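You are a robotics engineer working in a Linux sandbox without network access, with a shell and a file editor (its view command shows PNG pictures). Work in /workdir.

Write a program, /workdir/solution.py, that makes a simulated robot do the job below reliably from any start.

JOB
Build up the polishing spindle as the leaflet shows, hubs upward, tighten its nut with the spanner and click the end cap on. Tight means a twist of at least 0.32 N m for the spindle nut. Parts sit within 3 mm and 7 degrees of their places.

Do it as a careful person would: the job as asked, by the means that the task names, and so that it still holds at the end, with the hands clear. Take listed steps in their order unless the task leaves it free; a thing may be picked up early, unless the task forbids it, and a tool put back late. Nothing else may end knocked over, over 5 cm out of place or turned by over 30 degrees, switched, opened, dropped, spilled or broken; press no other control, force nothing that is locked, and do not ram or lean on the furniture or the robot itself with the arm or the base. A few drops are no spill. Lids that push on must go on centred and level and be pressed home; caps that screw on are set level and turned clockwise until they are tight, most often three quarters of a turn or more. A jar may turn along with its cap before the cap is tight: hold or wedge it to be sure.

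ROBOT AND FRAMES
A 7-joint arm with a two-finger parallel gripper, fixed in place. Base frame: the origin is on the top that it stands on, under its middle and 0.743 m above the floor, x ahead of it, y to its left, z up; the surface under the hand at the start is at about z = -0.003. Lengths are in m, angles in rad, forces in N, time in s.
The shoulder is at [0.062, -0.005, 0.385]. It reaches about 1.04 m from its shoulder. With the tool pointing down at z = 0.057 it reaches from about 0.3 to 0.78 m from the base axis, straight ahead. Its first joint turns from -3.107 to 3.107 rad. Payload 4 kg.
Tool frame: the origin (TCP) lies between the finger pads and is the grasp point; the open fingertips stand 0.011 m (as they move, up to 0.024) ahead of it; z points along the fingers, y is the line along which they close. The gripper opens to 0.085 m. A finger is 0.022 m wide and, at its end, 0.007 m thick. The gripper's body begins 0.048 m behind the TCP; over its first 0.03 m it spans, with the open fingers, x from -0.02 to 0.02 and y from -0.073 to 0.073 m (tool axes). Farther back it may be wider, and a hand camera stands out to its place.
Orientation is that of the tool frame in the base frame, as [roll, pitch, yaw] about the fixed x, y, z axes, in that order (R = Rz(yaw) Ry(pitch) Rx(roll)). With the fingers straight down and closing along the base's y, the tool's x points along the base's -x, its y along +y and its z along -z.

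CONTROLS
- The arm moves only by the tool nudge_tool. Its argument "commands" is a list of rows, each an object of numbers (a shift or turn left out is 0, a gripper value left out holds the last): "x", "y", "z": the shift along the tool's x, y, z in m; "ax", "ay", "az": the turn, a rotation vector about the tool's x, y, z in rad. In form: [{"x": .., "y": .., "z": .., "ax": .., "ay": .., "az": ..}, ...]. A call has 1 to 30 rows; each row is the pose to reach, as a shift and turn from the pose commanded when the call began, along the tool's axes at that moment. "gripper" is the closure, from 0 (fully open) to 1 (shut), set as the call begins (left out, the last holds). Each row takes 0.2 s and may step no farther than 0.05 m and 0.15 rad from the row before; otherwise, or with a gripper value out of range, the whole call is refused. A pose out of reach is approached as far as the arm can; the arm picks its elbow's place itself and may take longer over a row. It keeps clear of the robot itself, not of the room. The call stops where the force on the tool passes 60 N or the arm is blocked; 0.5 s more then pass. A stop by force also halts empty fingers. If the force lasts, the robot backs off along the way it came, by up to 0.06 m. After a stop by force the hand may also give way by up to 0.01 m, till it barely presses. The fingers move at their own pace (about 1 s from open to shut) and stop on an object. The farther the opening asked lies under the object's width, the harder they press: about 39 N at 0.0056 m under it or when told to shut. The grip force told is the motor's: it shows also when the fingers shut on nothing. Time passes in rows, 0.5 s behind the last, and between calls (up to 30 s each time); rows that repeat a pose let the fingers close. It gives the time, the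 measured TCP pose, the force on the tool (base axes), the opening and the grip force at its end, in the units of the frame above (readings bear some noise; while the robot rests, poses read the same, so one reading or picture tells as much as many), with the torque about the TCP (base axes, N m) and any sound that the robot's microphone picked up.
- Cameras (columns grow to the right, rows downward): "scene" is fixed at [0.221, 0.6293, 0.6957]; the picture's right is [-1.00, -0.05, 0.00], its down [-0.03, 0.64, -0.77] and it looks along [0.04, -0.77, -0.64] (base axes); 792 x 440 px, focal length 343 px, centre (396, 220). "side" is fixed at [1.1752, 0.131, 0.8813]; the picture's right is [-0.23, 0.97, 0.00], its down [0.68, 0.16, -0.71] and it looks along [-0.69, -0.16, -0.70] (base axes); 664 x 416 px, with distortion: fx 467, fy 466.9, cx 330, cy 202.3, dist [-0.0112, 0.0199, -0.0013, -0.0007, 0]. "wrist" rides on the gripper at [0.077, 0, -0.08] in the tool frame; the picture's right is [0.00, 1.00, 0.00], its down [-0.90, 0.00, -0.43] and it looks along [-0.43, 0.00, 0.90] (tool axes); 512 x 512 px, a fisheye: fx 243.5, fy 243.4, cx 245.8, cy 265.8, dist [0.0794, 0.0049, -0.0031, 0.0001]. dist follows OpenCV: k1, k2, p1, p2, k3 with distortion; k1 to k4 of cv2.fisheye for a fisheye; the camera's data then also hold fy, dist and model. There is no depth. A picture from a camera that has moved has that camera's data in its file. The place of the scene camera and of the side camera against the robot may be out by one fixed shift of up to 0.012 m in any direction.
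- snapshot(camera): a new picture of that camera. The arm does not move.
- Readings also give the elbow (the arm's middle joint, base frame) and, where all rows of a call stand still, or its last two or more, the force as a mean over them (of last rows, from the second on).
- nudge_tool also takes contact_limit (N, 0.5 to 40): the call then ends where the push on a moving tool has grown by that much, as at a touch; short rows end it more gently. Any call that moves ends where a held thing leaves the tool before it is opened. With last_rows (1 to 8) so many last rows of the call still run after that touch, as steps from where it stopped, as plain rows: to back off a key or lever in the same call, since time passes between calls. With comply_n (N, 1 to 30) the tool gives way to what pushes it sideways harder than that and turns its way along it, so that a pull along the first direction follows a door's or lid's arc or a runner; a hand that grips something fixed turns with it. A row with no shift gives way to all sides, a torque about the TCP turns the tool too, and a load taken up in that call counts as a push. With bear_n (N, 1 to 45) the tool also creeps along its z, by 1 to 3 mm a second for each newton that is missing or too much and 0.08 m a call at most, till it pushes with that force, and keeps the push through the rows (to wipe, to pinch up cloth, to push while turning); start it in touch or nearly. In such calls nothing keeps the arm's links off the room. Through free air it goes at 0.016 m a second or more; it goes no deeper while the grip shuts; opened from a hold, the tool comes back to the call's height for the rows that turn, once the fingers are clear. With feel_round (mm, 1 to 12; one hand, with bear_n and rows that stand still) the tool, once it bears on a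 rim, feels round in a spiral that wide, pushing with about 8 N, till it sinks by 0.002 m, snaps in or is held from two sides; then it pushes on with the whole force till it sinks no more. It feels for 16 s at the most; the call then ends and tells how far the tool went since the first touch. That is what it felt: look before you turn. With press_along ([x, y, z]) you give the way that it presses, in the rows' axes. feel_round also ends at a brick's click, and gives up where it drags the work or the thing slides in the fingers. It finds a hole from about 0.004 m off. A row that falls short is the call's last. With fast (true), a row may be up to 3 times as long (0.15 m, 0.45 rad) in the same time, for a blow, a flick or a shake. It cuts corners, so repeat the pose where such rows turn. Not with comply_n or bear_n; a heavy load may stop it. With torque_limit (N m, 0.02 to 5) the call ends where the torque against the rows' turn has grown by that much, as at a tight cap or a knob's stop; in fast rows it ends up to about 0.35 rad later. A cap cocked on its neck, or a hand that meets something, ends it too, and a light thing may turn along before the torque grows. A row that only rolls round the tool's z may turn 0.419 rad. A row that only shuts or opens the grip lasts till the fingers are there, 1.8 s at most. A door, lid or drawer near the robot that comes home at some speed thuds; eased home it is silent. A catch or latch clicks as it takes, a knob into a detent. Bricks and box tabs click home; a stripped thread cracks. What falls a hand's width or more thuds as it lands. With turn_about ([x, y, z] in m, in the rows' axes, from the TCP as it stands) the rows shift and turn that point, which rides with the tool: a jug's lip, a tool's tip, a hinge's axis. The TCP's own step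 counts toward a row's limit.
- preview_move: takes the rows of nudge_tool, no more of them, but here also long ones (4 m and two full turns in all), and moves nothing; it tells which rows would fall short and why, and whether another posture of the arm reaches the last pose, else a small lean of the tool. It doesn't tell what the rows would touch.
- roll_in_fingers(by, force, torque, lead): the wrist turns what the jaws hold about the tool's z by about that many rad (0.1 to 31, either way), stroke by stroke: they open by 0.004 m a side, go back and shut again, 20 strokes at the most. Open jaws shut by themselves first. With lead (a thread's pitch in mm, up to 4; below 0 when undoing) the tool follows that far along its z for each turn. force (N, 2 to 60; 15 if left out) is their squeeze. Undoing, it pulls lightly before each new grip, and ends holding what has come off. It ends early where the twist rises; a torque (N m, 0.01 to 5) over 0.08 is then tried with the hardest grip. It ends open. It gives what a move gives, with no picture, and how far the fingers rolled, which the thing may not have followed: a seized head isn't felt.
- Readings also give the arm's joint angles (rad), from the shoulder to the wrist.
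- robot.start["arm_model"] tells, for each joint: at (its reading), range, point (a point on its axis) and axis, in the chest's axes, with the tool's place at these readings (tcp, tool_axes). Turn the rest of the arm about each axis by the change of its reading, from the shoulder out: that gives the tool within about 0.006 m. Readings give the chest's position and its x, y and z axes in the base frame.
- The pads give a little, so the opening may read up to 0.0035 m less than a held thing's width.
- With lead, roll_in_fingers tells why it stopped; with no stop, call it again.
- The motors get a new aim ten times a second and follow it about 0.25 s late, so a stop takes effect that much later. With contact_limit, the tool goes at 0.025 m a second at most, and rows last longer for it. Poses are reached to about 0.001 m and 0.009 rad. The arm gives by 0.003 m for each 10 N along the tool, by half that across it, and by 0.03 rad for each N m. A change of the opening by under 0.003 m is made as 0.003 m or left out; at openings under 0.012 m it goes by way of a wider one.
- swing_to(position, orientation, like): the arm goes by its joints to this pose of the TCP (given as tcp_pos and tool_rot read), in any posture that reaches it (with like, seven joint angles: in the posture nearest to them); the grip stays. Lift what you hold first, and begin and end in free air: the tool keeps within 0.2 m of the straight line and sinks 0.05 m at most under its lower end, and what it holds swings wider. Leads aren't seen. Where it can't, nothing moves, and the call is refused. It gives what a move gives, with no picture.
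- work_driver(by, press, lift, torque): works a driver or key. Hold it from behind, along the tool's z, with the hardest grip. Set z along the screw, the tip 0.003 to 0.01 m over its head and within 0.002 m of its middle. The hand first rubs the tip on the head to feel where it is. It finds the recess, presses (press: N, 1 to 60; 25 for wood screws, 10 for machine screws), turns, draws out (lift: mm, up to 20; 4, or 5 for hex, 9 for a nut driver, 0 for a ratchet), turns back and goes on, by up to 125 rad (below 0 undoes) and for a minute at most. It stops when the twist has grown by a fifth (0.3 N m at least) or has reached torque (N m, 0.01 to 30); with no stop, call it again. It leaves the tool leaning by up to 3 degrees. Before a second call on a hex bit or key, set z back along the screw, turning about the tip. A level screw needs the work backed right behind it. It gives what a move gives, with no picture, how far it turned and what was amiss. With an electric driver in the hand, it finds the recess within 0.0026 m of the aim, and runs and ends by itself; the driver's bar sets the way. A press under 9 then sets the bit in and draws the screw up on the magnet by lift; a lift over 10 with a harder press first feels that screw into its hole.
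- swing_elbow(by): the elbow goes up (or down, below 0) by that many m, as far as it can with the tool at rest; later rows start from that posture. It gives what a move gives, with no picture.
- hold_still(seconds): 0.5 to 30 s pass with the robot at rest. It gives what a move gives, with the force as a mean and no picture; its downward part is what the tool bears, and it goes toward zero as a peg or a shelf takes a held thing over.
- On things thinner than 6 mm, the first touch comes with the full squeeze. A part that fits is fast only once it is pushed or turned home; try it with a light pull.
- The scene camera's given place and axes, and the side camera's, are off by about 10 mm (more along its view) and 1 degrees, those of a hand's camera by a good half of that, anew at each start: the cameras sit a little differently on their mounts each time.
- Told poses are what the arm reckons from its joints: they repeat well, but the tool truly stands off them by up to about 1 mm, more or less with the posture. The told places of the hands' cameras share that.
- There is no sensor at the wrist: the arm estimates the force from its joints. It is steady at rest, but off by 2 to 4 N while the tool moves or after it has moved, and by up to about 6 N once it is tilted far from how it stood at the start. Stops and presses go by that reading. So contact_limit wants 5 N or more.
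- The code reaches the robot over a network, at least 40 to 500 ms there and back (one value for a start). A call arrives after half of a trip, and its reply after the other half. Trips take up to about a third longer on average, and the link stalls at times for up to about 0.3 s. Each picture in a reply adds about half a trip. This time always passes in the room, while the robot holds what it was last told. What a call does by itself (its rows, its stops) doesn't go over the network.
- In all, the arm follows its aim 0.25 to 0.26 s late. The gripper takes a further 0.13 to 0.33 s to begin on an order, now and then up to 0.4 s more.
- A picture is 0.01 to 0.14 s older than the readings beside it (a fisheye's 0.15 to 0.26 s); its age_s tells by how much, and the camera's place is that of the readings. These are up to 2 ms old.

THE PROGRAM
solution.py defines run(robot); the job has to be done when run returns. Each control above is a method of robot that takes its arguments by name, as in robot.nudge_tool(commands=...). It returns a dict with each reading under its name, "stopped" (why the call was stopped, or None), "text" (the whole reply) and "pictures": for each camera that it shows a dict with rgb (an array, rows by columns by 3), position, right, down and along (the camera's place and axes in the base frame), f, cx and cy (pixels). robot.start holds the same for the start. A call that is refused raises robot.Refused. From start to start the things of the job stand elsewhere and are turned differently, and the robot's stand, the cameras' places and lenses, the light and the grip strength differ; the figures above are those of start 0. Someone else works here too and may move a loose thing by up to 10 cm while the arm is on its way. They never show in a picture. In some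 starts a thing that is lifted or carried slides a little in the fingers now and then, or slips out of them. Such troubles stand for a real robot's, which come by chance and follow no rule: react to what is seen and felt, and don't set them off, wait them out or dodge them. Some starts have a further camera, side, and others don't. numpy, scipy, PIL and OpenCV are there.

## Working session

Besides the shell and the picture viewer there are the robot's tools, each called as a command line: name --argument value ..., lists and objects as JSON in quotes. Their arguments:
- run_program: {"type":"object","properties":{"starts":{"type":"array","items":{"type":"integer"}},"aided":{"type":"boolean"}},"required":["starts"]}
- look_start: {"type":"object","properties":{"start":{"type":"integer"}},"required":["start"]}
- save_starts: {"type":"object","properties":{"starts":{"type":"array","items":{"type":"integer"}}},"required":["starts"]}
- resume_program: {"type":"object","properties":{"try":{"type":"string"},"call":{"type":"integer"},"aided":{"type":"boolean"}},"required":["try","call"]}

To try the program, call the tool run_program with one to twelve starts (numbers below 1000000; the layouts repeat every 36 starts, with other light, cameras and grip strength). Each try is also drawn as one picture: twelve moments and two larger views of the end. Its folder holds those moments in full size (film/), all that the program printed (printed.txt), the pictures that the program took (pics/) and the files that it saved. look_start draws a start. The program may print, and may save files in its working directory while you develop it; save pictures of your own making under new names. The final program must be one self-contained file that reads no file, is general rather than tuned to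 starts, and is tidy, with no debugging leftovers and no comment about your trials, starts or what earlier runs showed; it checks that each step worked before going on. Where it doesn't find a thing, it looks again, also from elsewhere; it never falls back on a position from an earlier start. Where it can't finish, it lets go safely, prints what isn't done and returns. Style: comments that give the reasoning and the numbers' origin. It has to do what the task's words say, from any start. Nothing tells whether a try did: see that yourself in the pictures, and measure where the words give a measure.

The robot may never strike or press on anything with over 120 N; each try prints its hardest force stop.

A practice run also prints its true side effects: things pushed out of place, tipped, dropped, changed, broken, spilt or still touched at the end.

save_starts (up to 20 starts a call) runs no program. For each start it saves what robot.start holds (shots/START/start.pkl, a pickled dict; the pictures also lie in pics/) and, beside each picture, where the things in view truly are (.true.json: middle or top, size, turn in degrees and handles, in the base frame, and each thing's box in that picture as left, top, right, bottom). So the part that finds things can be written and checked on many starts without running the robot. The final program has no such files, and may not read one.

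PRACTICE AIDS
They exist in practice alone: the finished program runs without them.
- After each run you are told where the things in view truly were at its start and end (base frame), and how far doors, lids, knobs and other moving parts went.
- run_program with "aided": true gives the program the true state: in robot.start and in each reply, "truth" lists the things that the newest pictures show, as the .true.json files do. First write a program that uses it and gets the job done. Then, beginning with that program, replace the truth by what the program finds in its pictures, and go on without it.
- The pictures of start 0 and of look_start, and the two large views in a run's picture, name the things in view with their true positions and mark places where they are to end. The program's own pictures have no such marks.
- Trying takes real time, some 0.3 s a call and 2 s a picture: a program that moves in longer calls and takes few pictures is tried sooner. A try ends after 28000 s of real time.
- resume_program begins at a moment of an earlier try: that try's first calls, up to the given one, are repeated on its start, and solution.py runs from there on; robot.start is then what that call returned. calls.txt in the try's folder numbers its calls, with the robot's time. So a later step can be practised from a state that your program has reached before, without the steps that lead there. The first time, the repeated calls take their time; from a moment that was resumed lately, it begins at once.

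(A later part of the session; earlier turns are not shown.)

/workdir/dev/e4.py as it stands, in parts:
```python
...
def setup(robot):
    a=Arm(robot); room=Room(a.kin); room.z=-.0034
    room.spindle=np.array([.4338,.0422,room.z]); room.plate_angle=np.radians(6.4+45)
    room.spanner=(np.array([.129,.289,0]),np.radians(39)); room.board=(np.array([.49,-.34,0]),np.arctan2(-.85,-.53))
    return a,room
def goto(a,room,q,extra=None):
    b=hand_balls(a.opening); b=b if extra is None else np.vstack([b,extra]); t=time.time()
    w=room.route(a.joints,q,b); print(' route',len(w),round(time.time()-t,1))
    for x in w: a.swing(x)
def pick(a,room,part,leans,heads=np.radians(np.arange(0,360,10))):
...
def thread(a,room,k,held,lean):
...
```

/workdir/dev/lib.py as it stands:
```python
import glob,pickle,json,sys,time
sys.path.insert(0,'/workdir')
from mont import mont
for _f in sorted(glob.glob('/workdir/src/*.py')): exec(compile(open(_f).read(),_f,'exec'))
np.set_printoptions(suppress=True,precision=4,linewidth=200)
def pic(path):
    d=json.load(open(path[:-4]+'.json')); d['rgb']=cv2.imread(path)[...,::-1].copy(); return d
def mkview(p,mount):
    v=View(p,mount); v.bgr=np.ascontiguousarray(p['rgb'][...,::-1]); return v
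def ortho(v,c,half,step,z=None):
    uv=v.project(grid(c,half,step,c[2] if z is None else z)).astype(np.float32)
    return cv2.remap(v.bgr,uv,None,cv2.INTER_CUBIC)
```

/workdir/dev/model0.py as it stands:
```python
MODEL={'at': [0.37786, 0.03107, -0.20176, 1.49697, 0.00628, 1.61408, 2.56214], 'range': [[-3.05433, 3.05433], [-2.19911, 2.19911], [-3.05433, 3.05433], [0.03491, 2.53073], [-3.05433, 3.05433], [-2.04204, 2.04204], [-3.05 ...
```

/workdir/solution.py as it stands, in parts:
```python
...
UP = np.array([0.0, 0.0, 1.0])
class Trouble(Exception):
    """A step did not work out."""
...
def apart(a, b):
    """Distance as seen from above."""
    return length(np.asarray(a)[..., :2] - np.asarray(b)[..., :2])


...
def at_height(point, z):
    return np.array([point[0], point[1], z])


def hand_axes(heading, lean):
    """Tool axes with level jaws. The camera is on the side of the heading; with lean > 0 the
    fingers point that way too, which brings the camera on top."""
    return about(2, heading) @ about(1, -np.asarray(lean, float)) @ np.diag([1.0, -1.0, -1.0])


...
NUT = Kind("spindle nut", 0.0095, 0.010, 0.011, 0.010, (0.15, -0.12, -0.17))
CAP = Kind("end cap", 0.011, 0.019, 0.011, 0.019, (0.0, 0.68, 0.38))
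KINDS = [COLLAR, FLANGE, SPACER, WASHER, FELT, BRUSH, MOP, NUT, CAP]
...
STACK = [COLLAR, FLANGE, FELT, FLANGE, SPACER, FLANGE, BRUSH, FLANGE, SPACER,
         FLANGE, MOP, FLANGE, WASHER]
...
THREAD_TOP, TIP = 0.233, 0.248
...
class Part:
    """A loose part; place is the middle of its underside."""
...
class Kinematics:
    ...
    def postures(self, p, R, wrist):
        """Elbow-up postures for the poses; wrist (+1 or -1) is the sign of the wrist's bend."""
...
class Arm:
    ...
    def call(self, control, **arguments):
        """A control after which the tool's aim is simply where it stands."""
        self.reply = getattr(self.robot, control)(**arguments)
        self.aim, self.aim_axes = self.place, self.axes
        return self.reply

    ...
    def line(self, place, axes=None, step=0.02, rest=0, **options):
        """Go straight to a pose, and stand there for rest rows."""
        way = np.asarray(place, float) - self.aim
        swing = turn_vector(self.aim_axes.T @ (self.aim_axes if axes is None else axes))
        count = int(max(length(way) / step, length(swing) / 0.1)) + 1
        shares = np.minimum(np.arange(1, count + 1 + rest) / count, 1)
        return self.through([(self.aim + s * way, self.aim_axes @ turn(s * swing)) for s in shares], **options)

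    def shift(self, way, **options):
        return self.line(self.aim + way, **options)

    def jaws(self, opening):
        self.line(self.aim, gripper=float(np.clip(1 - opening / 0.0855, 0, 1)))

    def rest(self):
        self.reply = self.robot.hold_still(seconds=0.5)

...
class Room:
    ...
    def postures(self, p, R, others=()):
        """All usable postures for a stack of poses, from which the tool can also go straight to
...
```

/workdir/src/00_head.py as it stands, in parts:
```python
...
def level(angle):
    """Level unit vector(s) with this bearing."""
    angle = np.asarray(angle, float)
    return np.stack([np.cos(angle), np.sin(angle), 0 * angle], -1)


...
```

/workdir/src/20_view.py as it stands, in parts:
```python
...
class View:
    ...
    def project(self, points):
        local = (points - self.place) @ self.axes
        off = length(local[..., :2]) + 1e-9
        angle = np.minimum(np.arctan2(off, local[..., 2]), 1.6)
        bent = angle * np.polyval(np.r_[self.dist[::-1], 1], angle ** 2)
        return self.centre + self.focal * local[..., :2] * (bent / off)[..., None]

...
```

View /workdir/start0/pics/000_scene.png

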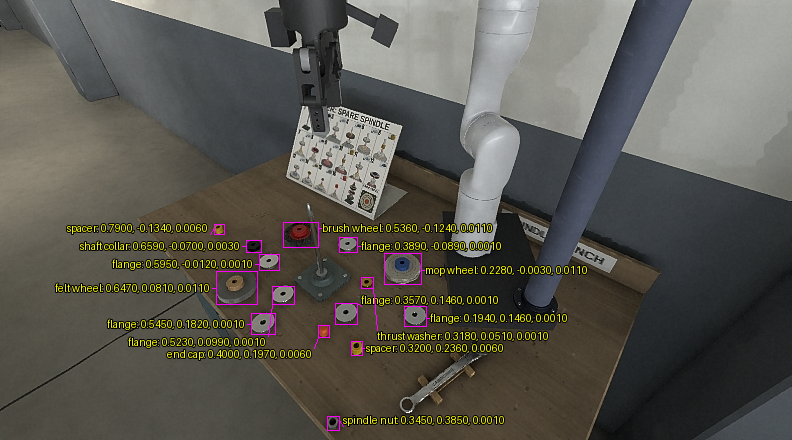

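View /workdir/start0/pics/000_wrist.png

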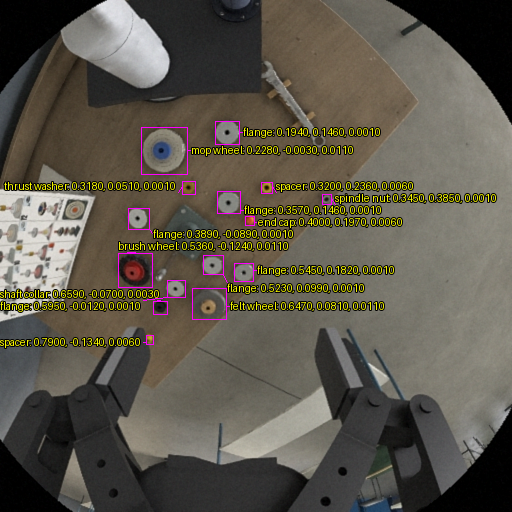

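```bash
cd /workdir && cat dev/e3.py dev/e6.py; cat shots/0/pics/000_scene.true.json | head -c 3500; ls runs/004_start0/pics runs/008_start0/pics | head -80; tail -5 runs/009_start0/calls.txt
```

```text
import pickle,time
def run(robot):
    K=Kinematics(robot.start); log=[('start',robot.start,robot.start['pictures']['wrist'])]
    P=np.array([t['centre'] for t in robot.start['truth'] if t['name']!='leaflet'])
    cam=np.array([.0775,0,-.0814])
    az=bearing(P-K.shoulder); r=apart(P,K.shoulder)
    c=P.mean(0); u=np.linalg.svd((P-c)[:,:2])[2][0]; u=np.r_[u,0]; u*=np.sign(u@(c-K.shoulder))
    s=(P-c)@u
    V=[(c+u*(s.max()-.15),.42,0,.6),(c,.45,.8,.3),(c+u*(s.min()+.05),.42,-.7,.1)]
    sp=c-u*.42
    if apart(sp,K.shoulder)<.3: sp=K.shoulder+level(bearing(c-K.shoulder)+.9)*.33
    V.append((sp,.42,1.5,-.1)); V.append((c,.42,2.3,-.2)); V.append((c,.42,-2.0,0))
    q0=np.array(robot.start['joint angles'])
    for t,h,dy,lean in V:
        R=hand_axes(bearing(t-K.shoulder)+dy,lean); p=at_height(t,h)-R@cam
        for k in range(12):
            q,ok=K.postures(p[None],R[None],1)
            if ok[0]: break
            p=p+level(bearing(p-K.shoulder))*.02*np.sign(.55-apart(p,K.shoulder))
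        n=int(np.ceil(np.abs(q[0]-q0).max()/2.5))
        for i in range(1,n+1):
            qi=q0+(q[0]-q0)*i/n; pi,Ri,_,_=K.forward(qi[None]); t0=time.time()
            try: rep=robot.swing_to(position=pi[0].tolist(),orientation=Rotation.from_matrix(Ri[0]).as_euler('xyz').tolist(),like=qi.tolist())
            except robot.Refused as e: print('REFUSED',e); continue
            print(rep['t'],round(time.time()-t0,1),rep['stopped'],np.abs(qi-q0).max().round(2),(np.array(rep['joint angles'])-qi).round(3),((rep['tcp_pos']-pi[0])*1e3).round(1))
        q0=q[0]
        rep=robot.hold_still(seconds=.5)
        sn=robot.snapshot(camera='wrist'); rep['truth']=sn.get('truth')
        log.append(('v',rep,sn['pictures']['wrist']))
    pickle.dump(log,open('log.pkl','wb'))
def tr(robot,a,name='flange'):
    T=robot.snapshot(camera='wrist')['truth']
    t=min((t for t in T if t['name']==name),key=lambda t:length(t['centre']-a.place)); print('   ',t['centre'],((t['centre']-a.place)@a.axes*1e3).round(1),t['yaw'],t['tilt'],t['foot_top_z'])
def run(robot):
    a,room=setup(robot); say(a,'s'); tr(robot,a)
    a.reply=robot.hold_still(seconds=3); say(a,'h'); tr(robot,a)
    for i in range(3):
        a.shift([.01,.01,.03]); say(a,'m'); tr(robot,a)
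    for i in range(2):
        q=a.joints+[.0,-.15,0,.1,0,0,0]; a.swing(q); say(a,'sw'); tr(robot,a)
    q=a.joints+[.3,0,0,0,0,0,0]; a.swing(q); say(a,'sw'); tr(robot,a)
{"time_s": 0.0, "things": [{"name": "shaft collar", "centre": [0.659, -0.07, 0.003], "size": [0.038, 0.036, 0.012], "yaw": 132.0, "tilt": 0, "foot_top_z": [-0.003, 0.009], "box": [246, 240, 261, 252]}, {"name": "flange", "centre": [0.595, -0.012, 0.001], "size": [0.052, 0.049, 0.009], "yaw": 62.0, "tilt": 0, "foot_top_z": [-0.003, 0.006], "box": [259, 254, 279, 270]}, {"name": "felt wheel", "centre": [0.647, 0.081, 0.011], "size": [0.096, 0.096, 0.028], "yaw": -141.0, "tilt": 0, "foot_top_z": [-0.003, 0.025], "box": [216, 271, 257, 304]}, {"name": "flange", "centre": [0.357, 0.146, 0.001], "size": [0.052, 0.049, 0.009], "yaw": 112.0, "tilt": 0, "foot_top_z": [-0.003, 0.006], "box": [335, 303, 357, 324]}, {"name": "spacer", "centre": [0.79, -0.134, 0.006], "size": [0.024, 0.023, 0.018], "yaw": -130.0, "tilt": 0, "foot_top_z": [-0.003, 0.015], "box": [214, 224, 224, 234]}, {"name": "flange", "centre": [0.545, 0.182, 0.001], "size": [0.052, 0.049, 0.009], "yaw": 144.0, "tilt": 0, "foot_top_z": [-0.003, 0.006], "box": [251, 313, 275, 334]}, {"name": "brush wheel", "centre": [0.536, -0.124, 0.011], "size": [0.1, 0.1, 0.028], "yaw": 42.0, "tilt": 0, "foot_top_z": [-0.003, 0.025], "box": [283, 222, 318, 247]}, {"name": "flange", "centre": [0.194, 0.146, 0.001], "size": [0.052, 0.049, 0.009], "yaw": 159.0, "tilt": 0, "foot_top_z": [-0.003, 0.006], "box": [404, 306, 426, 326]}, {"name": "spacer", "centre": [0.32, 0.236, 0.006], "size": [0.024, 0.023, 0.018], "yaw": 6.0, "tilt": 0, "foot_top_z": [-0.003, 0.015], "box": [351, 341, 362, 355]}, {"name": "flange", "centre": [0.389, -0.089, 0.001], "size": [0.052, 0.049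, 0.009], "yaw": 172.0, "tilt": 0, "foot_top_z": [-0.003, 0.006], "box": [339, 237, 357, 252]}, {"name": "mop wheel", "centre": [0.228, -0.003, 0.011], "size": [0.1, 0.1, 0.028], "yaw": -122.0, "tilt": 0, "foot_top_z": [-0.003, 0.025], "box": [384, 253, 421, 284]}, {"name": "flange", "centre": [0.523, 0.099, 0.001], "size": [0.052, 0.049, 0.009], "yaw": -124.0, "tilt": 0, "foot_top_z": [-0.003, 0.006], "box": [272, 286, 294, 304]}, {"name": "thrust washer", "centre": [0.318, 0.051, 0.001], "size": [0.03, 0.029, 0.008], "yaw": 163.0, "tilt": 0, "foot_top_z": [-0.003, 0.005], "box": [361, 277, 373, 288]}, {"name": "spindle nut", "centre": [0.345, 0.385, 0.001], "size": [0.019, 0.022, 0.01], "yaw": 162.0, "tilt": 0, "foot_top_z": [-0.003, 0.006], "box": [327, 416, 339, 430]}, {"name": "end cap", "centre": [0.4, 0.197, 0.006], "size": [0.022, 0.022, 0.019], "yaw": 102.0, "tilt": 0, "foot_top_z": [-0.003, 0.016], "box": [318, 325, 329, 337]}]}runs/004_start0/pics:
000_scene.json
000_scene.png
000_side.json
000_side.png
000_wrist.json
000_wrist.png
001_wrist.json
001_wrist.png
005_wrist.json
005_wrist.png
007_wrist.json
007_wrist.png
009_wrist.json
009_wrist.png
011_wrist.json
011_wrist.png
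014_wrist.json
014_wrist.png
016_wrist.json
016_wrist.png
018_wrist.json
018_wrist.png
022_wrist.json
022_wrist.png
025_wrist.json
025_wrist.png
027_wrist.json
027_wrist.png
028_side.json
028_side.png
029_scene.json
029_scene.png
032_wrist.json
032_wrist.png
036_wrist.json
036_wrist.png
038_wrist.json
038_wrist.png
041_wrist.json
041_wrist.png
043_wrist.json
043_wrist.png
045_wrist.json
045_wrist.png

runs/008_start0/pics:
000_scene.json
000_scene.png
000_side.json
000_side.png
000_wrist.json
000_wrist.png
005_wrist.json
005_wrist.png
009_wrist.json
009_wrist.png
013_wrist.json
013_wrist.png
019_wrist.json
019_wrist.png
022_wrist.json
022_wrist.png
028_wrist.json
028_wrist.png
152 246.0 s nudge_tool
153 247.4 s nudge_tool
154 248.2 s nudge_tool
155 249.3 s nudge_tool
156 250.7 s swing_to
```

```bash
cd /workdir && cat > dev/e7.py <<'EOF'
LEAN=np.radians(57)
KN={k.name:k for k in KINDS}
def refresh(robot,room):
    T=robot.snapshot(camera='scene')['truth']+robot.snapshot(camera='side')['truth']
    room.parts=[]
    for t in T:
        if t['name'] in KN and t['centre'][2]<.02 and all(apart(p.place,t['centre'])>.005 for p in room.parts):
            room.parts.append(Part(KN[t['name']],at_height(t['centre'],room.z),np.radians(t['yaw'])))
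def run(robot):
    global say
    if 'arm_model' not in robot.start: robot.start['arm_model']=MODEL
    a,room=setup(robot); loud=say; say=lambda *x:None
    refresh(robot,room)
    for n,k in enumerate(STACK):
        for att in range(6):
            part=max((p for p in room.parts if p.kind is k),key=lambda p:apart(p.place,a.kin.shoulder))
            try:
                held,lean=pick(a,room,part,[LEAN]); room.parts.remove(part)
                low,R=thread(a,room,k,held,lean)
                if 'left the tool' in str(a.reply['stopped']): raise Trouble('left')
                break
            except Trouble as e:
                loud(a,'TROUBLE %s'%e); a.jaws(.085); a.shift(.1*UP); refresh(robot,room)
        a.jaws(2*k.radius+.012); a.shift(-.06*R[:,2]); room.stack.append(k)
    say=loud
    part=[p for p in room.parts if p.kind is NUT][0]
    held,lean=pick(a,room,part,[0.],part.angle+np.pi/2+np.arange(6)*np.pi/3); room.parts.remove(part)
    low,R=thread(a,room,NUT,held,lean)
    a.rest();say(a,'rest'); robot.snapshot(camera='wrist'); a.rest()
EOF
cat src/*.py dev/model0.py dev/e4.py dev/e7.py > solution.py
```

```text
(no output)
```

run_program --starts '[0]' --aided true

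```text
start 0: the program ran to its end; ended at 464 s after 265 calls; force stops 0; side effects: spindle nut is still touched; picture: runs/013_start0/film.png
truly, at the start (base frame, m): shaft collar middle [0.659, -0.07, 0.003], turned 132.0 degrees; flange middle [0.595, -0.012, 0.001], turned 62.0 degrees; felt wheel middle [0.647, 0.081, 0.011], turned -141.0 degrees; flange middle [0.357, 0.146, 0.001], turned 112.0 degrees; spacer middle [0.79, -0.134, 0.006], turned -130.0 degrees; flange middle [0.545, 0.182, 0.001], turned 144.0 degrees; brush wheel middle [0.536, -0.124, 0.011], turned 42.0 degrees; flange middle [0.194, 0.146, 0.001], turned 159.0 degrees; spacer middle [0.32, 0.236, 0.006], turned 6.0 degrees; flange middle [0.389, -0.089, 0.001], turned 172.0 degrees; mop wheel middle [0.228, -0.003, 0.011], turned -122.0 degrees; flange middle [0.523, 0.099, 0.001], turned -124.0 degrees; thrust washer middle [0.318, 0.051, 0.001], turned 163.0 degrees; spindle nut middle [0.345, 0.385, 0.001], turned 162.0 degrees; end cap middle [0.4, 0.197, 0.006], turned 102.0 degrees
truly, at the end (base frame, m): shaft collar middle [0.434, 0.042, 0.033], turned -165.0 degrees; flange middle [0.434, 0.042, 0.043], turned 92.0 degrees; felt wheel middle [0.434, 0.042, 0.062], turned -112.0 degrees; flange middle [0.434, 0.042, 0.171], turned 70.0 degrees; spacer middle [0.434, 0.042, 0.094], turned -60.0 degrees; flange middle [0.434, 0.042, 0.08], turned 145.0 degrees; brush wheel middle [0.434, 0.042, 0.125], turned 42.0 degrees; flange middle [0.434, 0.042, 0.208], turned 118.0 degrees; spacer middle [0.434, 0.042, 0.157], turned -65.0 degrees; flange middle [0.434, 0.042, 0.144], turned 163.0 degrees; mop wheel middle [0.434, 0.042, 0.189],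 turned -96.0 degrees; flange middle [0.434, 0.042, 0.107], turned -134.0 degrees; thrust washer middle [0.434, 0.042, 0.216], turned 158.0 degrees; spindle nut middle [0.434, 0.042, 0.236], turned 70.0 degrees; end cap middle [0.4, 0.197, 0.006], turned 102.0 degrees
0.22]
 route 2 0.1
  dz -0.00017334701717877654
 place head 110.0 [-0.43  0.78  0.    1.6   2.5  -1.58 -0.51] [-0.43  1.    0.    1.61  2.49 -1.4  -0.37]
 route 2 0.0
  short [-0.     -0.0002 -0.0003] [-0.41   1.002  0.033  1.611  2.471 -1.412 -0.353]
flange 40 head 330.0 gaps 0.011 0.042 [ 1.39  1.35  0.06  2.19 -1.6  -0.87 -0.48]
 route 2 0.0
  dz -4.8998493330627835e-05
 place head 290.0 [ 0.81  0.63  0.    1.98 -2.24 -1.29  0.5 ] [ 0.82  0.86  0.02  2.   -2.17 -1.13  0.29]
 route 2 0.0
  short [ 0.0005  0.0001 -0.0004] [ 0.822  0.864  0.023  1.993 -2.176 -1.126  0.295]
mop wheel 27 head 260.0 gaps 0.039 0.123 [ 0.92  1.26  0.04  2.08 -2.59 -0.81 -0.08]
 route 2 0.0
  dz 1.2100776467294239e-05
 place head 290.0 [ 0.81  0.59  0.    1.97 -2.25 -1.32  0.53] [ 0.82  0.8   0.02  2.   -2.2  -1.16  0.34]
 route 2 0.1
  short [ 0.0005 -0.0008 -0.    ] [ 0.812  0.801  0.007  1.997 -2.19  -1.171  0.335]
flange 27 head 120.0 gaps 0.032 0.059 [-0.38  1.36 -0.07  2.2   2.2  -0.65  0.36]
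 route 3 0.1
  dz 5.100150666937503e-05
 place head 80.0 [-0.6   0.61  0.    2.02  2.21 -1.26 -0.49] [-0.61  0.76 -0.01  2.04  2.16 -1.16 -0.34]
 route 2 0.0
  short [ 0.0002 -0.0001 -0.0007] [-0.599  0.761  0.003  2.039  2.154 -1.162 -0.337]
thrust washer 28 head 290.0 gaps 0.018 0.097 [ 1.12  1.3   0.05  2.03 -2.24 -0.83 -0.14]
 route 3 0.1
  dz 6.877172889224736e-05
 place head 290.0 [ 0.81  0.63  0.    1.98 -2.24 -1.29  0.5 ] [ 0.82  0.75  0.01  1.99 -2.21 -1.2   0.39]
 route 2 0.0
  short [ 0.0006 -0.0006 -0.0004] [ 0.799  0.749 -0.014  1.998 -2.194 -1.211  0.37 ]
spindle nut 6 head 312.0 gaps 0.075 0.229 [ 0.93  0.98  0.    1.74 -0.    0.42 -1.77]
 route 1 0.0
 touch t=450.7 p=[0.3456, 0.3857, 0.0197] F=[0.4, -0.4, 0.8] T=[0.04, 0.06, 0.01] o=0.0344 g=0.0 STOP
  dz -6.47168823479441e-05
 grip t=452.8 p=[0.3445, 0.384, 0.0219] F=[1.6, 0.2, 0.1] T=[-0.15, 0.23, -0.12] o=0.0189 g=35.7 
 lifted t=454.7 p=[0.3447, 0.3844, 0.0816] F=[2.0, -1.5, 0.9] T=[0.12, 0.32, -0.14] o=0.0189 g=35.8 
 place head 220.0 [ 0.11  0.3   0.    1.91 -0.    0.93 -2.55] [ 0.11  0.37  0.    1.98 -0.    0.79 -2.55]
 route 2 0.0
 above t=459.8 p=[0.4332, 0.0419, 0.2756] F=[0.1, -0.8, 0.8] T=[0.04, -0.01, 0.12] o=0.0189 g=35.9 
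 down t=461.8 p=[0.4339, 0.0419, 0.2563] F=[0.2, -0.7, 1.9] T=[-0.04, 0.06, 0.04] o=0.0189 g=35.8 STOP
  short [ 0.0005 -0.      0.0103] [ 0.136  0.351  0.033  1.969 -0.012  0.819 -2.538]
rest t=462.8 p=[0.4339, 0.0419, 0.2563] F=[0.2, -0.5, 1.2] T=[-0.06, 0.08, 0.04] o=0.0189 g=36.4
```

```bash
cd /workdir && grep -v "route\|dz\|place head" runs/013_start0/printed.txt | cut -c1-200 | head -40; tail -8 runs/013_start0/calls.txt; ls runs/013_start0/pics | tail -8
```

```text
shaft collar 31 head 60.0 gaps 0.013 0.043 [-0.59  1.37 -0.02  1.3  -1.22  1.07  2.6 ]
  short [-0.0003  0.0003  0.001 ] [-0.374  1.293 -0.021  1.388 -0.553  1.363  2.838]
flange 40 head 100.0 gaps 0.01 0.118 [-0.45  1.52 -0.01  0.83 -0.74  1.53  2.52]
  short [ 0.0002 -0.0005 -0.0003] [-0.297  1.306 -0.007  1.285 -0.473  1.475  2.843]
felt wheel 33 head 100.0 gaps 0.066 0.149 [-0.29  1.52 -0.01  0.75 -0.84  1.5   2.38]
  short [-0.0002  0.      0.0002] [-0.316  1.251 -0.038  1.311 -0.449  1.489  2.815]
flange 40 head 120.0 gaps 0.013 0.107 [-0.09  1.47 -0.01  0.97 -0.76  1.46  2.58]
  short [ 0.0002 -0.0001  0.0002] [-3.630e-01  1.192e+00 -2.000e-03  1.445e+00 -5.690e-01  1.408e+00
  2.824e+00]
spacer 27 head 50.0 gaps 0.091 0.058 [-0.56  1.53 -0.01  0.78 -1.2   1.09  2.18]
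  short [0.0002 0.0001 0.0001] [-0.375  1.171 -0.021  1.447 -0.55   1.414  2.803]
flange 40 head 270.0 gaps 0.015 0.132 [ 0.68  1.42  0.01  1.13 -2.43 -1.4   0.47]
  short [0.0001 0.0003 0.0001] [ 0.621  1.11  -0.019  1.56  -2.487 -1.368  0.314]
brush wheel 38 head 260.0 gaps 0.034 0.097 [ 0.28  1.32  0.02  1.38 -2.22 -1.21  0.43]
  short [ 0.0003  0.0002 -0.0001] [ 0.621  1.058 -0.016  1.567 -2.501 -1.4    0.344]
flange 40 head 120.0 gaps 0.036 0.031 [-0.61  1.38 -0.01  1.26  2.78 -1.46 -0.21]
  short [-0.0001  0.0005 -0.0002] [-0.408  1.019  0.026  1.618  2.468 -1.386 -0.342]
spacer 41 head 180.0 gaps 0.016 0.134 [ 0.41  1.4  -0.01  1.18  2.8  -1.51 -0.22]
  short [-0.     -0.0002 -0.0003] [-0.41   1.002  0.033  1.611  2.471 -1.412 -0.353]
flange 40 head 330.0 gaps 0.011 0.042 [ 1.39  1.35  0.06  2.19 -1.6  -0.87 -0.48]
  short [ 0.0005  0.0001 -0.0004] [ 0.822  0.864  0.023  1.993 -2.176 -1.126  0.295]
mop wheel 27 head 260.0 gaps 0.039 0.123 [ 0.92  1.26  0.04  2.08 -2.59 -0.81 -0.08]
  short [ 0.0005 -0.0008 -0.    ] [ 0.812  0.801  0.007  1.997 -2.19  -1.171  0.335]
flange 27 head 120.0 gaps 0.032 0.059 [-0.38  1.36 -0.07  2.2   2.2  -0.65  0.36]
  short [ 0.0002 -0.0001 -0.0007] [-0.599  0.761  0.003  2.039  2.154 -1.162 -0.337]
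thrust washer 28 head 290.0 gaps 0.018 0.097 [ 1.12  1.3   0.05  2.03 -2.24 -0.83 -0.14]
  short [ 0.0006 -0.0006 -0.0004] [ 0.799  0.749 -0.014  1.998 -2.194 -1.211  0.37 ]
spindle nut 6 head 312.0 gaps 0.075 0.229 [ 0.93  0.98  0.    1.74 -0.    0.42 -1.77]
 touch t=450.7 p=[0.3456, 0.3857, 0.0197] F=[0.4, -0.4, 0.8] T=[0.04, 0.06, 0.01] o=0.0344 g=0.0 STOP
 grip t=452.8 p=[0.3445, 0.384, 0.0219] F=[1.6, 0.2, 0.1] T=[-0.15, 0.23, -0.12] o=0.0189 g=35.7 
 lifted t=454.7 p=[0.3447, 0.3844, 0.0816] F=[2.0, -1.5, 0.9] T=[0.12, 0.32, -0.14] o=0.0189 g=35.8 
 above t=459.8 p=[0.4332, 0.0419, 0.2756] F=[0.1, -0.8, 0.8] T=[0.04, -0.01, 0.12] o=0.0189 g=35.9 
 down t=461.8 p=[0.4339, 0.0419, 0.2563] F=[0.2, -0.7, 1.9] T=[-0.04, 0.06, 0.04] o=0.0189 g=35.8 STOP
  short [ 0.0005 -0.      0.0103] [ 0.136  0.351  0.033  1.969 -0.012  0.819 -2.538]
rest t=462.8 p=[0.4339, 0.0419, 0.2563] F=[0.2, -0.5, 1.2] T=[-0.06, 0.08, 0.04] o=0.0189 g=36.4 
257 457.2 s swing_to
258 458.6 s swing_to
259 459.8 s nudge_tool
260 459.9 s snapshot
261 461.8 s nudge_tool
262 462.8 s hold_still
263 462.9 s snapshot
264 464.0 s hold_still
282_wrist.json
282_wrist.png
290_wrist.json
290_wrist.png
301_wrist.json
301_wrist.png
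304_wrist.json
304_wrist.png
```

View /workdir/runs/013_start0/film.png

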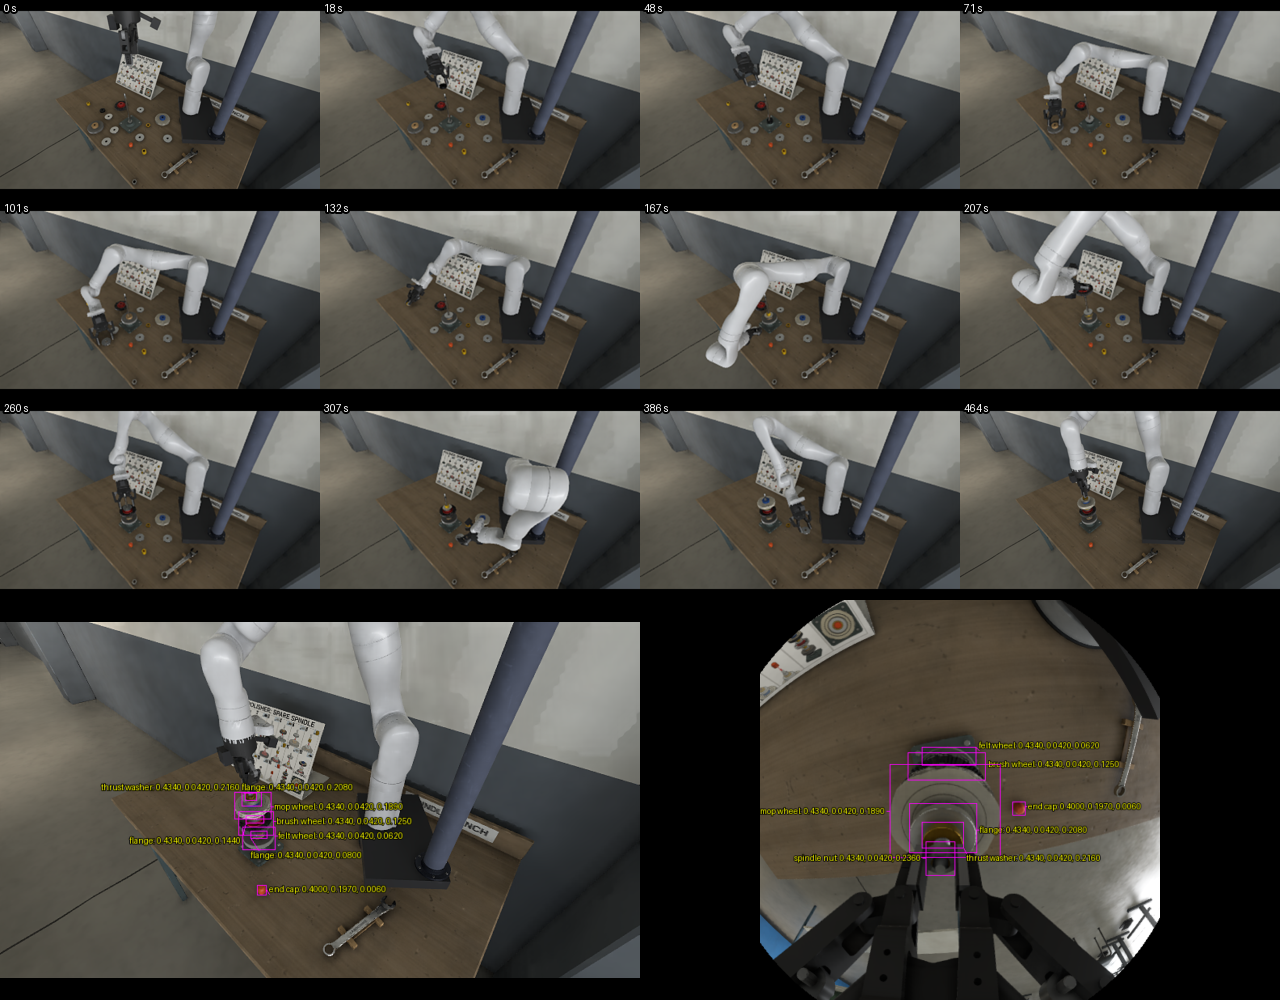

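```bash
cd /workdir && cat > dev/e8.py <<'EOF'
def tr(robot,name,cam='wrist'):
    T=robot.snapshot(camera=cam)['truth']
    for t in T:
        if t['name'] in name: print('   ',{k:v for k,v in t.items() if k not in('box','size')})
def run(robot):
    a,room=setup(robot); say(a,'s'); tr(robot,['spindle nut'])
    a.call('roll_in_fingers',by=6,lead=1.75); say(a,'r1'); tr(robot,['spindle nut'])
    a.call('roll_in_fingers',by=12,lead=1.75); say(a,'r2'); tr(robot,['spindle nut'])
    a.call('roll_in_fingers',by=31,lead=1.75); say(a,'r3'); tr(robot,['spindle nut','thrust washer'])
    a.rest()
EOF
cat src/*.py dev/model0.py dev/e4.py dev/e8.py > solution.py; sed -i 's/e\[:260\]/e[:600]/' solution.py dev/e4.py
```

```text
(no output)
```

resume_program --try "runs/013_start0" --call 264 --aided true

```text
start 0: the program ran to its end; ended at 621 s after 8 calls; force stops 0; side effects: none; picture: runs/014_start0/film.png
truly, at the start (base frame, m): shaft collar middle [0.659, -0.07, 0.003], turned 132.0 degrees; flange middle [0.595, -0.012, 0.001], turned 62.0 degrees; felt wheel middle [0.647, 0.081, 0.011], turned -141.0 degrees; flange middle [0.357, 0.146, 0.001], turned 112.0 degrees; spacer middle [0.79, -0.134, 0.006], turned -130.0 degrees; flange middle [0.545, 0.182, 0.001], turned 144.0 degrees; brush wheel middle [0.536, -0.124, 0.011], turned 42.0 degrees; flange middle [0.194, 0.146, 0.001], turned 159.0 degrees; spacer middle [0.32, 0.236, 0.006], turned 6.0 degrees; flange middle [0.389, -0.089, 0.001], turned 172.0 degrees; mop wheel middle [0.228, -0.003, 0.011], turned -122.0 degrees; flange middle [0.523, 0.099, 0.001], turned -124.0 degrees; thrust washer middle [0.318, 0.051, 0.001], turned 163.0 degrees; spindle nut middle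 [0.345, 0.385, 0.001], turned 162.0 degrees; end cap middle [0.4, 0.197, 0.006], turned 102.0 degrees
truly, at the end (base frame, m): shaft collar middle [0.434, 0.042, 0.033], turned -165.0 degrees; flange middle [0.434, 0.042, 0.043], turned 92.0 degrees; felt wheel middle [0.434, 0.042, 0.062], turned -112.0 degrees; flange middle [0.434, 0.042, 0.171], turned 71.0 degrees; spacer middle [0.434, 0.042, 0.094], turned -60.0 degrees; flange middle [0.434, 0.042, 0.08], turned 145.0 degrees; brush wheel middle [0.434, 0.042, 0.125], turned 42.0 degrees; flange middle [0.434, 0.042, 0.208], turned 119.0 degrees; spacer middle [0.434, 0.042, 0.157], turned -64.0 degrees; flange middle [0.434, 0.042, 0.144], turned 163.0 degrees; mop wheel middle [0.434, 0.042, 0.189], turned -97.0 degrees; flange middle [0.434, 0.042, 0.107], turned -134.0 degrees; thrust washer middle [0.434, 0.042, 0.216], turned 159.0 degrees; spindle nut middle [0.434, 0.042, 0.227], turned -12.0 degrees; end cap middle [0.4, 0.197, 0.006], turned 102.0 degrees
s t=463.9 p=[0.434, 0.0421, 0.256] F=[0.1, 0.3, 0.3] T=[-0.19, 0.06, 0.06] o=0.0189 g=35.7 
    {'name': 'spindle nut', 'centre': [0.434, 0.042, 0.236], 'yaw': 70.0, 'tilt': 0, 'foot_top_z': [0.231, 0.241]}
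r1 t=496.8 p=[0.4343, 0.0417, 0.2547] F=[1.3, -0.8, 0.6] T=[0.16, 0.14, -0.03] o=0.0291 g=0.1  fingers rolled: 6.004 strokes: 3
    {'name': 'spindle nut', 'centre': [0.434, 0.042, 0.234], 'yaw': 86.0, 'tilt': 0, 'foot_top_z': [0.229, 0.239]}
r2 t=556.1 p=[0.4344, 0.0415, 0.2508] F=[0.7, 2.1, -0.5] T=[-0.38, 0.12, -0.09] o=0.0291 g=0.1  fingers rolled: 12.008 strokes: 6
    {'name': 'spindle nut', 'centre': [0.434, 0.042, 0.231], 'yaw': 118.0, 'tilt': 0, 'foot_top_z': [0.226, 0.236]}
r3 t=619.4 p=[0.4346, 0.0419, 0.2461] F=[-0.7, -1.4, -0.3] T=[0.02, -0.09, -0.01] o=0.0291 g=0.0  fingers rolled: 14.835 strokes: 6
    {'name': 'thrust washer', 'centre': [0.434, 0.042, 0.216], 'yaw': 159.0, 'tilt': 0, 'foot_top_z': [0.212, 0.22]}
    {'name': 'spindle nut', 'centre': [0.434, 0.042, 0.227], 'yaw': -12.0, 'tilt': 0, 'foot_top_z': [0.222, 0.232]}
```

```bash
cd /workdir && tail -3 runs/014_start0/calls.txt; cat > dev/e8.py <<'EOF'
def tr(robot,name,cam='wrist'):
    T=robot.snapshot(camera=cam)['truth']
    for t in T:
        if t['name'] in name: print('   ',{k:v for k,v in t.items() if k not in('box','size')})
EOF
cat > dev/e9.py <<'EOF'
def run(robot):
    a,room=setup(robot); say(a,'s'); tr(robot,['spindle nut'])
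    a.call('roll_in_fingers',by=31,lead=1.75); say(a,'r3'); print(a.reply['text']); print({k:v for k,v in a.reply.items() if k not in ('text','truth')}); tr(robot,['spindle nut','thrust washer'])
    a.jaws(.085); a.shift(.06*UP,rest=2); tr(robot,['spindle nut'])
    a.rest()
EOF
cat src/*.py dev/model0.py dev/e4.py dev/e8.py dev/e9.py > solution.py
```

```text
270 619.4 s roll_in_fingers
271 619.5 s snapshot
272 620.6 s hold_still
```

resume_program --try "runs/014_start0" --call 272 --aided true

```text
start 0: the program ran to its end; ended at 680 s after 7 calls; force stops 0; side effects: none; picture: runs/015_start0/film.png
truly, at the start (base frame, m): shaft collar middle [0.659, -0.07, 0.003], turned 132.0 degrees; flange middle [0.595, -0.012, 0.001], turned 62.0 degrees; felt wheel middle [0.647, 0.081, 0.011], turned -141.0 degrees; flange middle [0.357, 0.146, 0.001], turned 112.0 degrees; spacer middle [0.79, -0.134, 0.006], turned -130.0 degrees; flange middle [0.545, 0.182, 0.001], turned 144.0 degrees; brush wheel middle [0.536, -0.124, 0.011], turned 42.0 degrees; flange middle [0.194, 0.146, 0.001], turned 159.0 degrees; spacer middle [0.32, 0.236, 0.006], turned 6.0 degrees; flange middle [0.389, -0.089, 0.001], turned 172.0 degrees; mop wheel middle [0.228, -0.003, 0.011], turned -122.0 degrees; flange middle [0.523, 0.099, 0.001], turned -124.0 degrees; thrust washer middle [0.318, 0.051, 0.001], turned 163.0 degrees; spindle nut middle [0.345, 0.385, 0.001], turned 162.0 degrees; end cap middle [0.4, 0.197, 0.006], turned 102.0 degrees
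truly, at the end (base frame, m): felt wheel middle [0.434, 0.042, 0.062], turned -112.0 degrees; flange middle [0.434, 0.042, 0.08], turned 145.0 degrees; brush wheel middle [0.434, 0.042, 0.125], turned 42.0 degrees; flange middle [0.434, 0.042, 0.208], turned 119.0 degrees; flange middle [0.434, 0.042, 0.144], turned 163.0 degrees; mop wheel middle [0.434, 0.042, 0.189], turned -97.0 degrees; thrust washer middle [0.434, 0.042, 0.216], turned 159.0 degrees; spindle nut middle [0.434, 0.042, 0.225], turned 70.0 degrees; end cap middle [0.4, 0.197, 0.006], turned 102.0 degrees
s t=620.6 p=[0.4345, 0.0421, 0.2461] F=[-0.7, -1.3, -0.3] T=[0.0, -0.09, 0.01] o=0.0291 g=0.0 
    {'name': 'spindle nut', 'centre': [0.434, 0.042, 0.227], 'yaw': -12.0, 'tilt': 0, 'foot_top_z': [0.222, 0.232]}
r3 t=675.0 p=[0.4346, 0.0419, 0.2445] F=[1.2, 0.7, -1.2] T=[-0.33, 0.27, 0.12] o=0.0288 g=0.1 STOP fingers rolled: 4.939 strokes: 6 stopped: it turns too hard, or the strokes slip, at about 0.65 N m
t: 675.0
tcp_pos: [0.4346, 0.0419, 0.2445]
tool_rot: [-3.131, -0.004, 0.588]
wrist_force: [1.2, 0.7, -1.2]
mean force: [1.17, 0.65, -1.27]
ft_torque: [-0.33, 0.27, 0.12]
opening: 0.0288
grip_force: 0.1
joint angles: [0.194, 0.375, 0.126, 1.981, -0.08, 0.791, 0.567]
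elbow: [0.2131, 0.0248, 0.776]
chest position: [-0.0, -0.0, 0.3848]
chest axes: [[1.0, 0.0, 0.0], [0.0, 1.0, 0.0], [0.0, 0.0, 1.0]]
fingers rolled: 4.939
strokes: 6
stopped: it turns too hard, or the strokes slip, at about 0.65 N m
{'stopped': 'it turns too hard, or the strokes slip, at about 0.65 N m', 't': 675.0, 'tcp_pos': [0.4346, 0.0419, 0.2445], 'tool_rot': [-3.131, -0.004, 0.588], 'wrist_force': [1.2, 0.7, -1.2], 'mean force': [1.17, 0.65, -1.27], 'ft_torque': [-0.33, 0.27, 0.12], 'opening': 0.0288, 'grip_force': 0.1, 'joint angles': [0.194, 0.375, 0.126, 1.981, -0.08, 0.791, 0.567], 'elbow': [0.2131, 0.0248, 0.776], 'chest position': [-0.0, -0.0, 0.3848], 'chest axes': [[1.0, 0.0, 0.0], [0.0, 1.0, 0.0], [0.0, 0.0, 1.0]], 'fingers rolled': 4.939, 'strokes': 6, 'pictures': {}}
    {'name': 'thrust washer', 'centre': [0.434, 0.042, 0.216], 'yaw': 159.0, 'tilt': 0, 'foot_top_z': [0.212, 0.22]}
    {'name': 'spindle nut', 'centre': [0.434, 0.042, 0.225], 'yaw': 70.0, 'tilt': 0, 'foot_top_z': [0.221, 0.23]}
    {'name': 'spindle nut', 'centre': [0.434, 0.042, 0.225], 'yaw': 70.0, 'tilt': 0, 'foot_top_z': [0.221, 0.23]}
```

```bash
cd /workdir/dev && cat > t3.py <<'EOF'
from t1 import *
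def strip(v,c,ang,hx,hy,step,z):
    S,T=np.meshgrid(np.arange(-hx,hx,step),np.arange(hy,-hy,-step))
    P=at_height(c,z)+S[...,None]*level(ang)+T[...,None]*level(ang+np.pi/2)
    return cv2.remap(v.bgr,v.project(P).astype(np.float32),None,cv2.INTER_CUBIC)
print([k for k in N])
ims=[strip(N[k],[.129,.289],np.radians(39),.135,.04,.0002,.013) for k in ('span0','span1')]+[strip(V[4],[.129,.289],np.radians(39),.135,.04,.0002,.013)]
cv2.imwrite('../tmp/a.png',np.vstack(ims))
EOF
python t3.py | tail -1; grep -h -o '{"name": "spanner[^}]*}' ../shots/*/pics/*.true.json | head -6
```

```text
[0.01 0.25] [-0.15  0.09] [0.17 0.36] [ 0.08 -0.02] [-0.02  0.14] [ 0.19 -0.02] [-0.48  0.04] [ 0.29 -0.47] [-0.34 -0.19] [0.33 0.5 ] [-1.12 -0.42] [-0.11 -1.31] [0.66 0.4 ] ['s0', 'leaf', 'leaf0', 'leaf1', 'leaf2', 'leaf3', 'leaf4', 'leaf5', 'sp0', 'sp1', 'sp2', 'sp3', 'span0', 'span1', 'nut', 'cap', 'fl']
```

View /workdir/tmp/a.png

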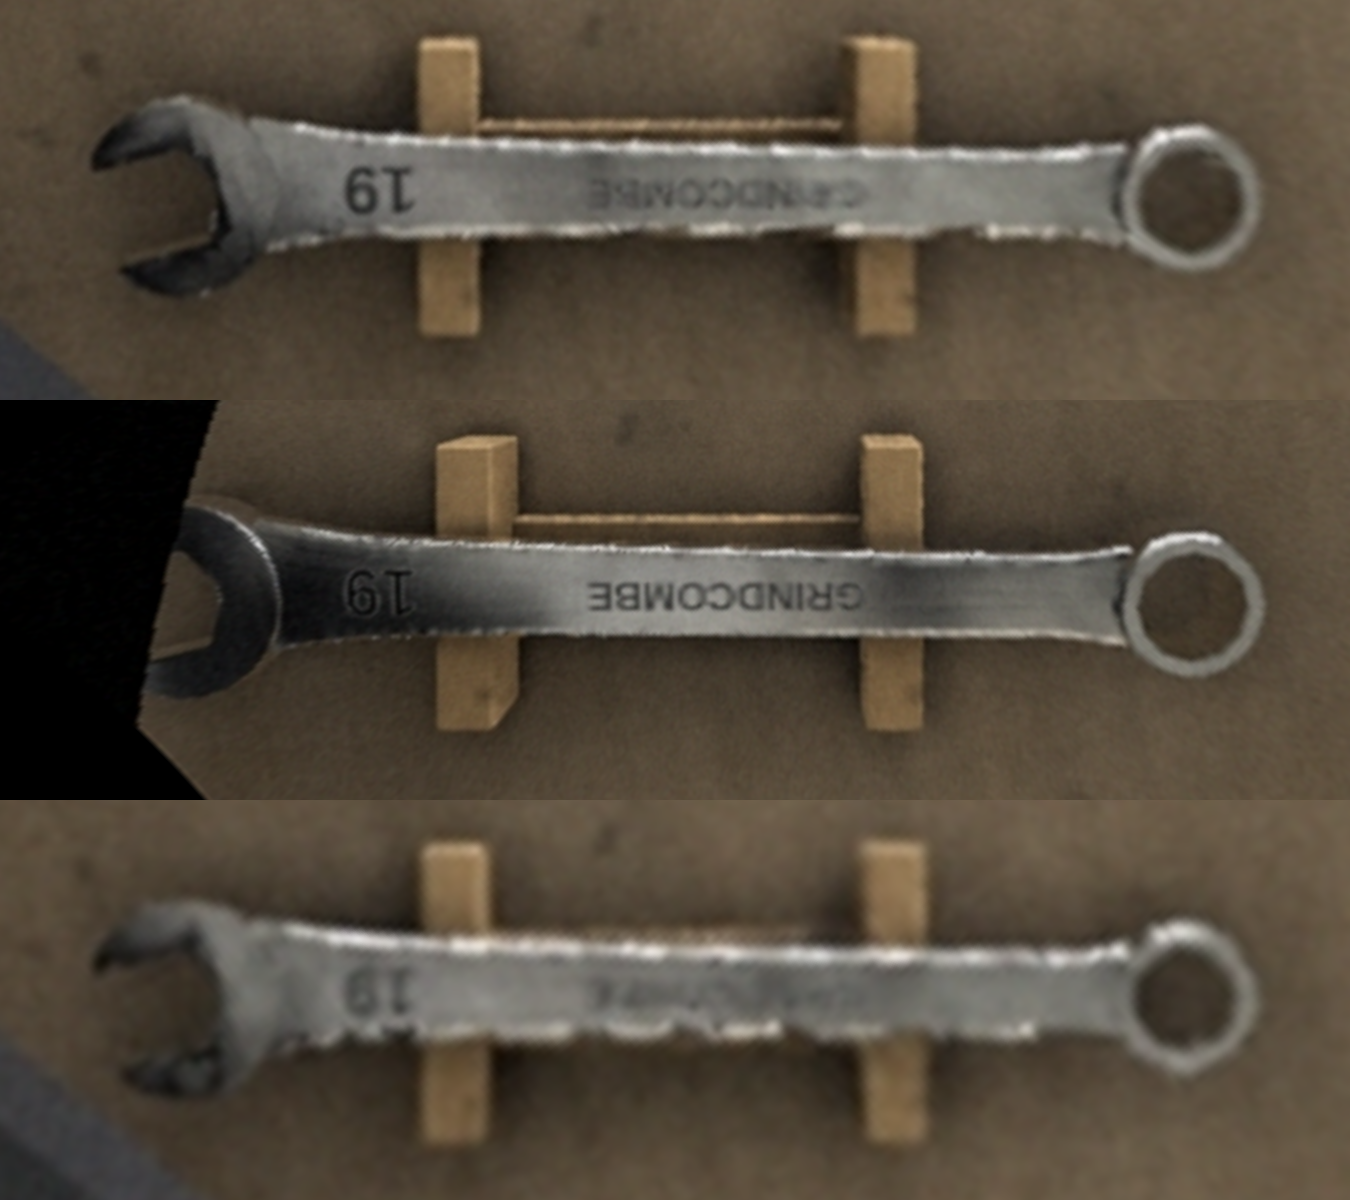

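```bash
cd /workdir; cd dev; python t1.py | head -3; cd ..; cat > dev/e9.py <<'EOF'
def run(robot):
    a,room=setup(robot); room.stack=STACK+[NUT]; room.parts=[Part(CAP,[.4,.197,room.z])]
    a.call('roll_in_fingers',by=3.9,lead=1.75); say(a,'r3'); tr(robot,['spindle nut'])
    a.jaws(.04); a.shift(.06*UP,rest=2); tr(robot,['spindle nut'])
    ang=np.radians(37.7); mid=np.array([.129,.289,room.z])+.0024*level(np.radians(129))
    R=hand_axes(ang,0.); p=mid+UP*(.006+.0242)
    i,ch=room.postures((p+.06*UP)[None],R[None],[p[None]]); print(ch.round(2))
    goto(a,room,ch[0,0]); a.rest(); tr(robot,['spanner','spanner rest'])
    a.line(p,step=.01,contact_limit=8); say(a,'down'); a.jaws(0); say(a,'grip'); a.rest(); tr(robot,['spanner','spanner rest'])
    a.shift(.05*UP,rest=3); say(a,'lift'); tr(robot,['spanner','spanner rest'])
    a.shift(.26*UP)
    H=np.radians(np.array([90.])); R=hand_axes(H,0*H); p=room.spindle+UP*(TIP+.045)-.104*level(H)
    i,ch=room.postures(p,R); print(ch.round(2))
    ex=np.array([[x,0,.016,.02] for x in np.linspace(-.11,.11,8)])
    goto(a,room,ch[0,0],ex); a.rest(); say(a,'above'); tr(robot,['spanner','spindle nut']); a.rest()
EOF
cat src/*.py dev/model0.py dev/e4.py dev/e8.py dev/e9.py > solution.py
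```

```text
38 [ 0.0064 -0.0073  0.002   0.0014  0.0098  0.0025] 0.004180003030262061 0.38395572047039167 [-0.4  0.5 -0.4  0.2 -1.2  0.4 -1.2  0.3 -0.5  0.2 -0.7 -0.1] 1.0047921367736805
46 [ 0.0065 -0.0079  0.0019  0.0002  0.0095  0.0025] 0.004078336784449855 0.4077311154445974 [-0.4  0.5 -0.3  0.1 -1.3  0.5 -1.1  0.3 -0.5  0.3 -0.9 -0.2] 1.0004542946227237
46 [ 0.0065 -0.0079  0.0019  0.0002  0.0095  0.0025] 0.0040812232278058845 0.40859561260259414 [-0.4  0.5 -0.3  0.1 -1.3  0.5 -1.1  0.3 -0.5  0.3 -0.9 -0.2] 1.00080779108276
```

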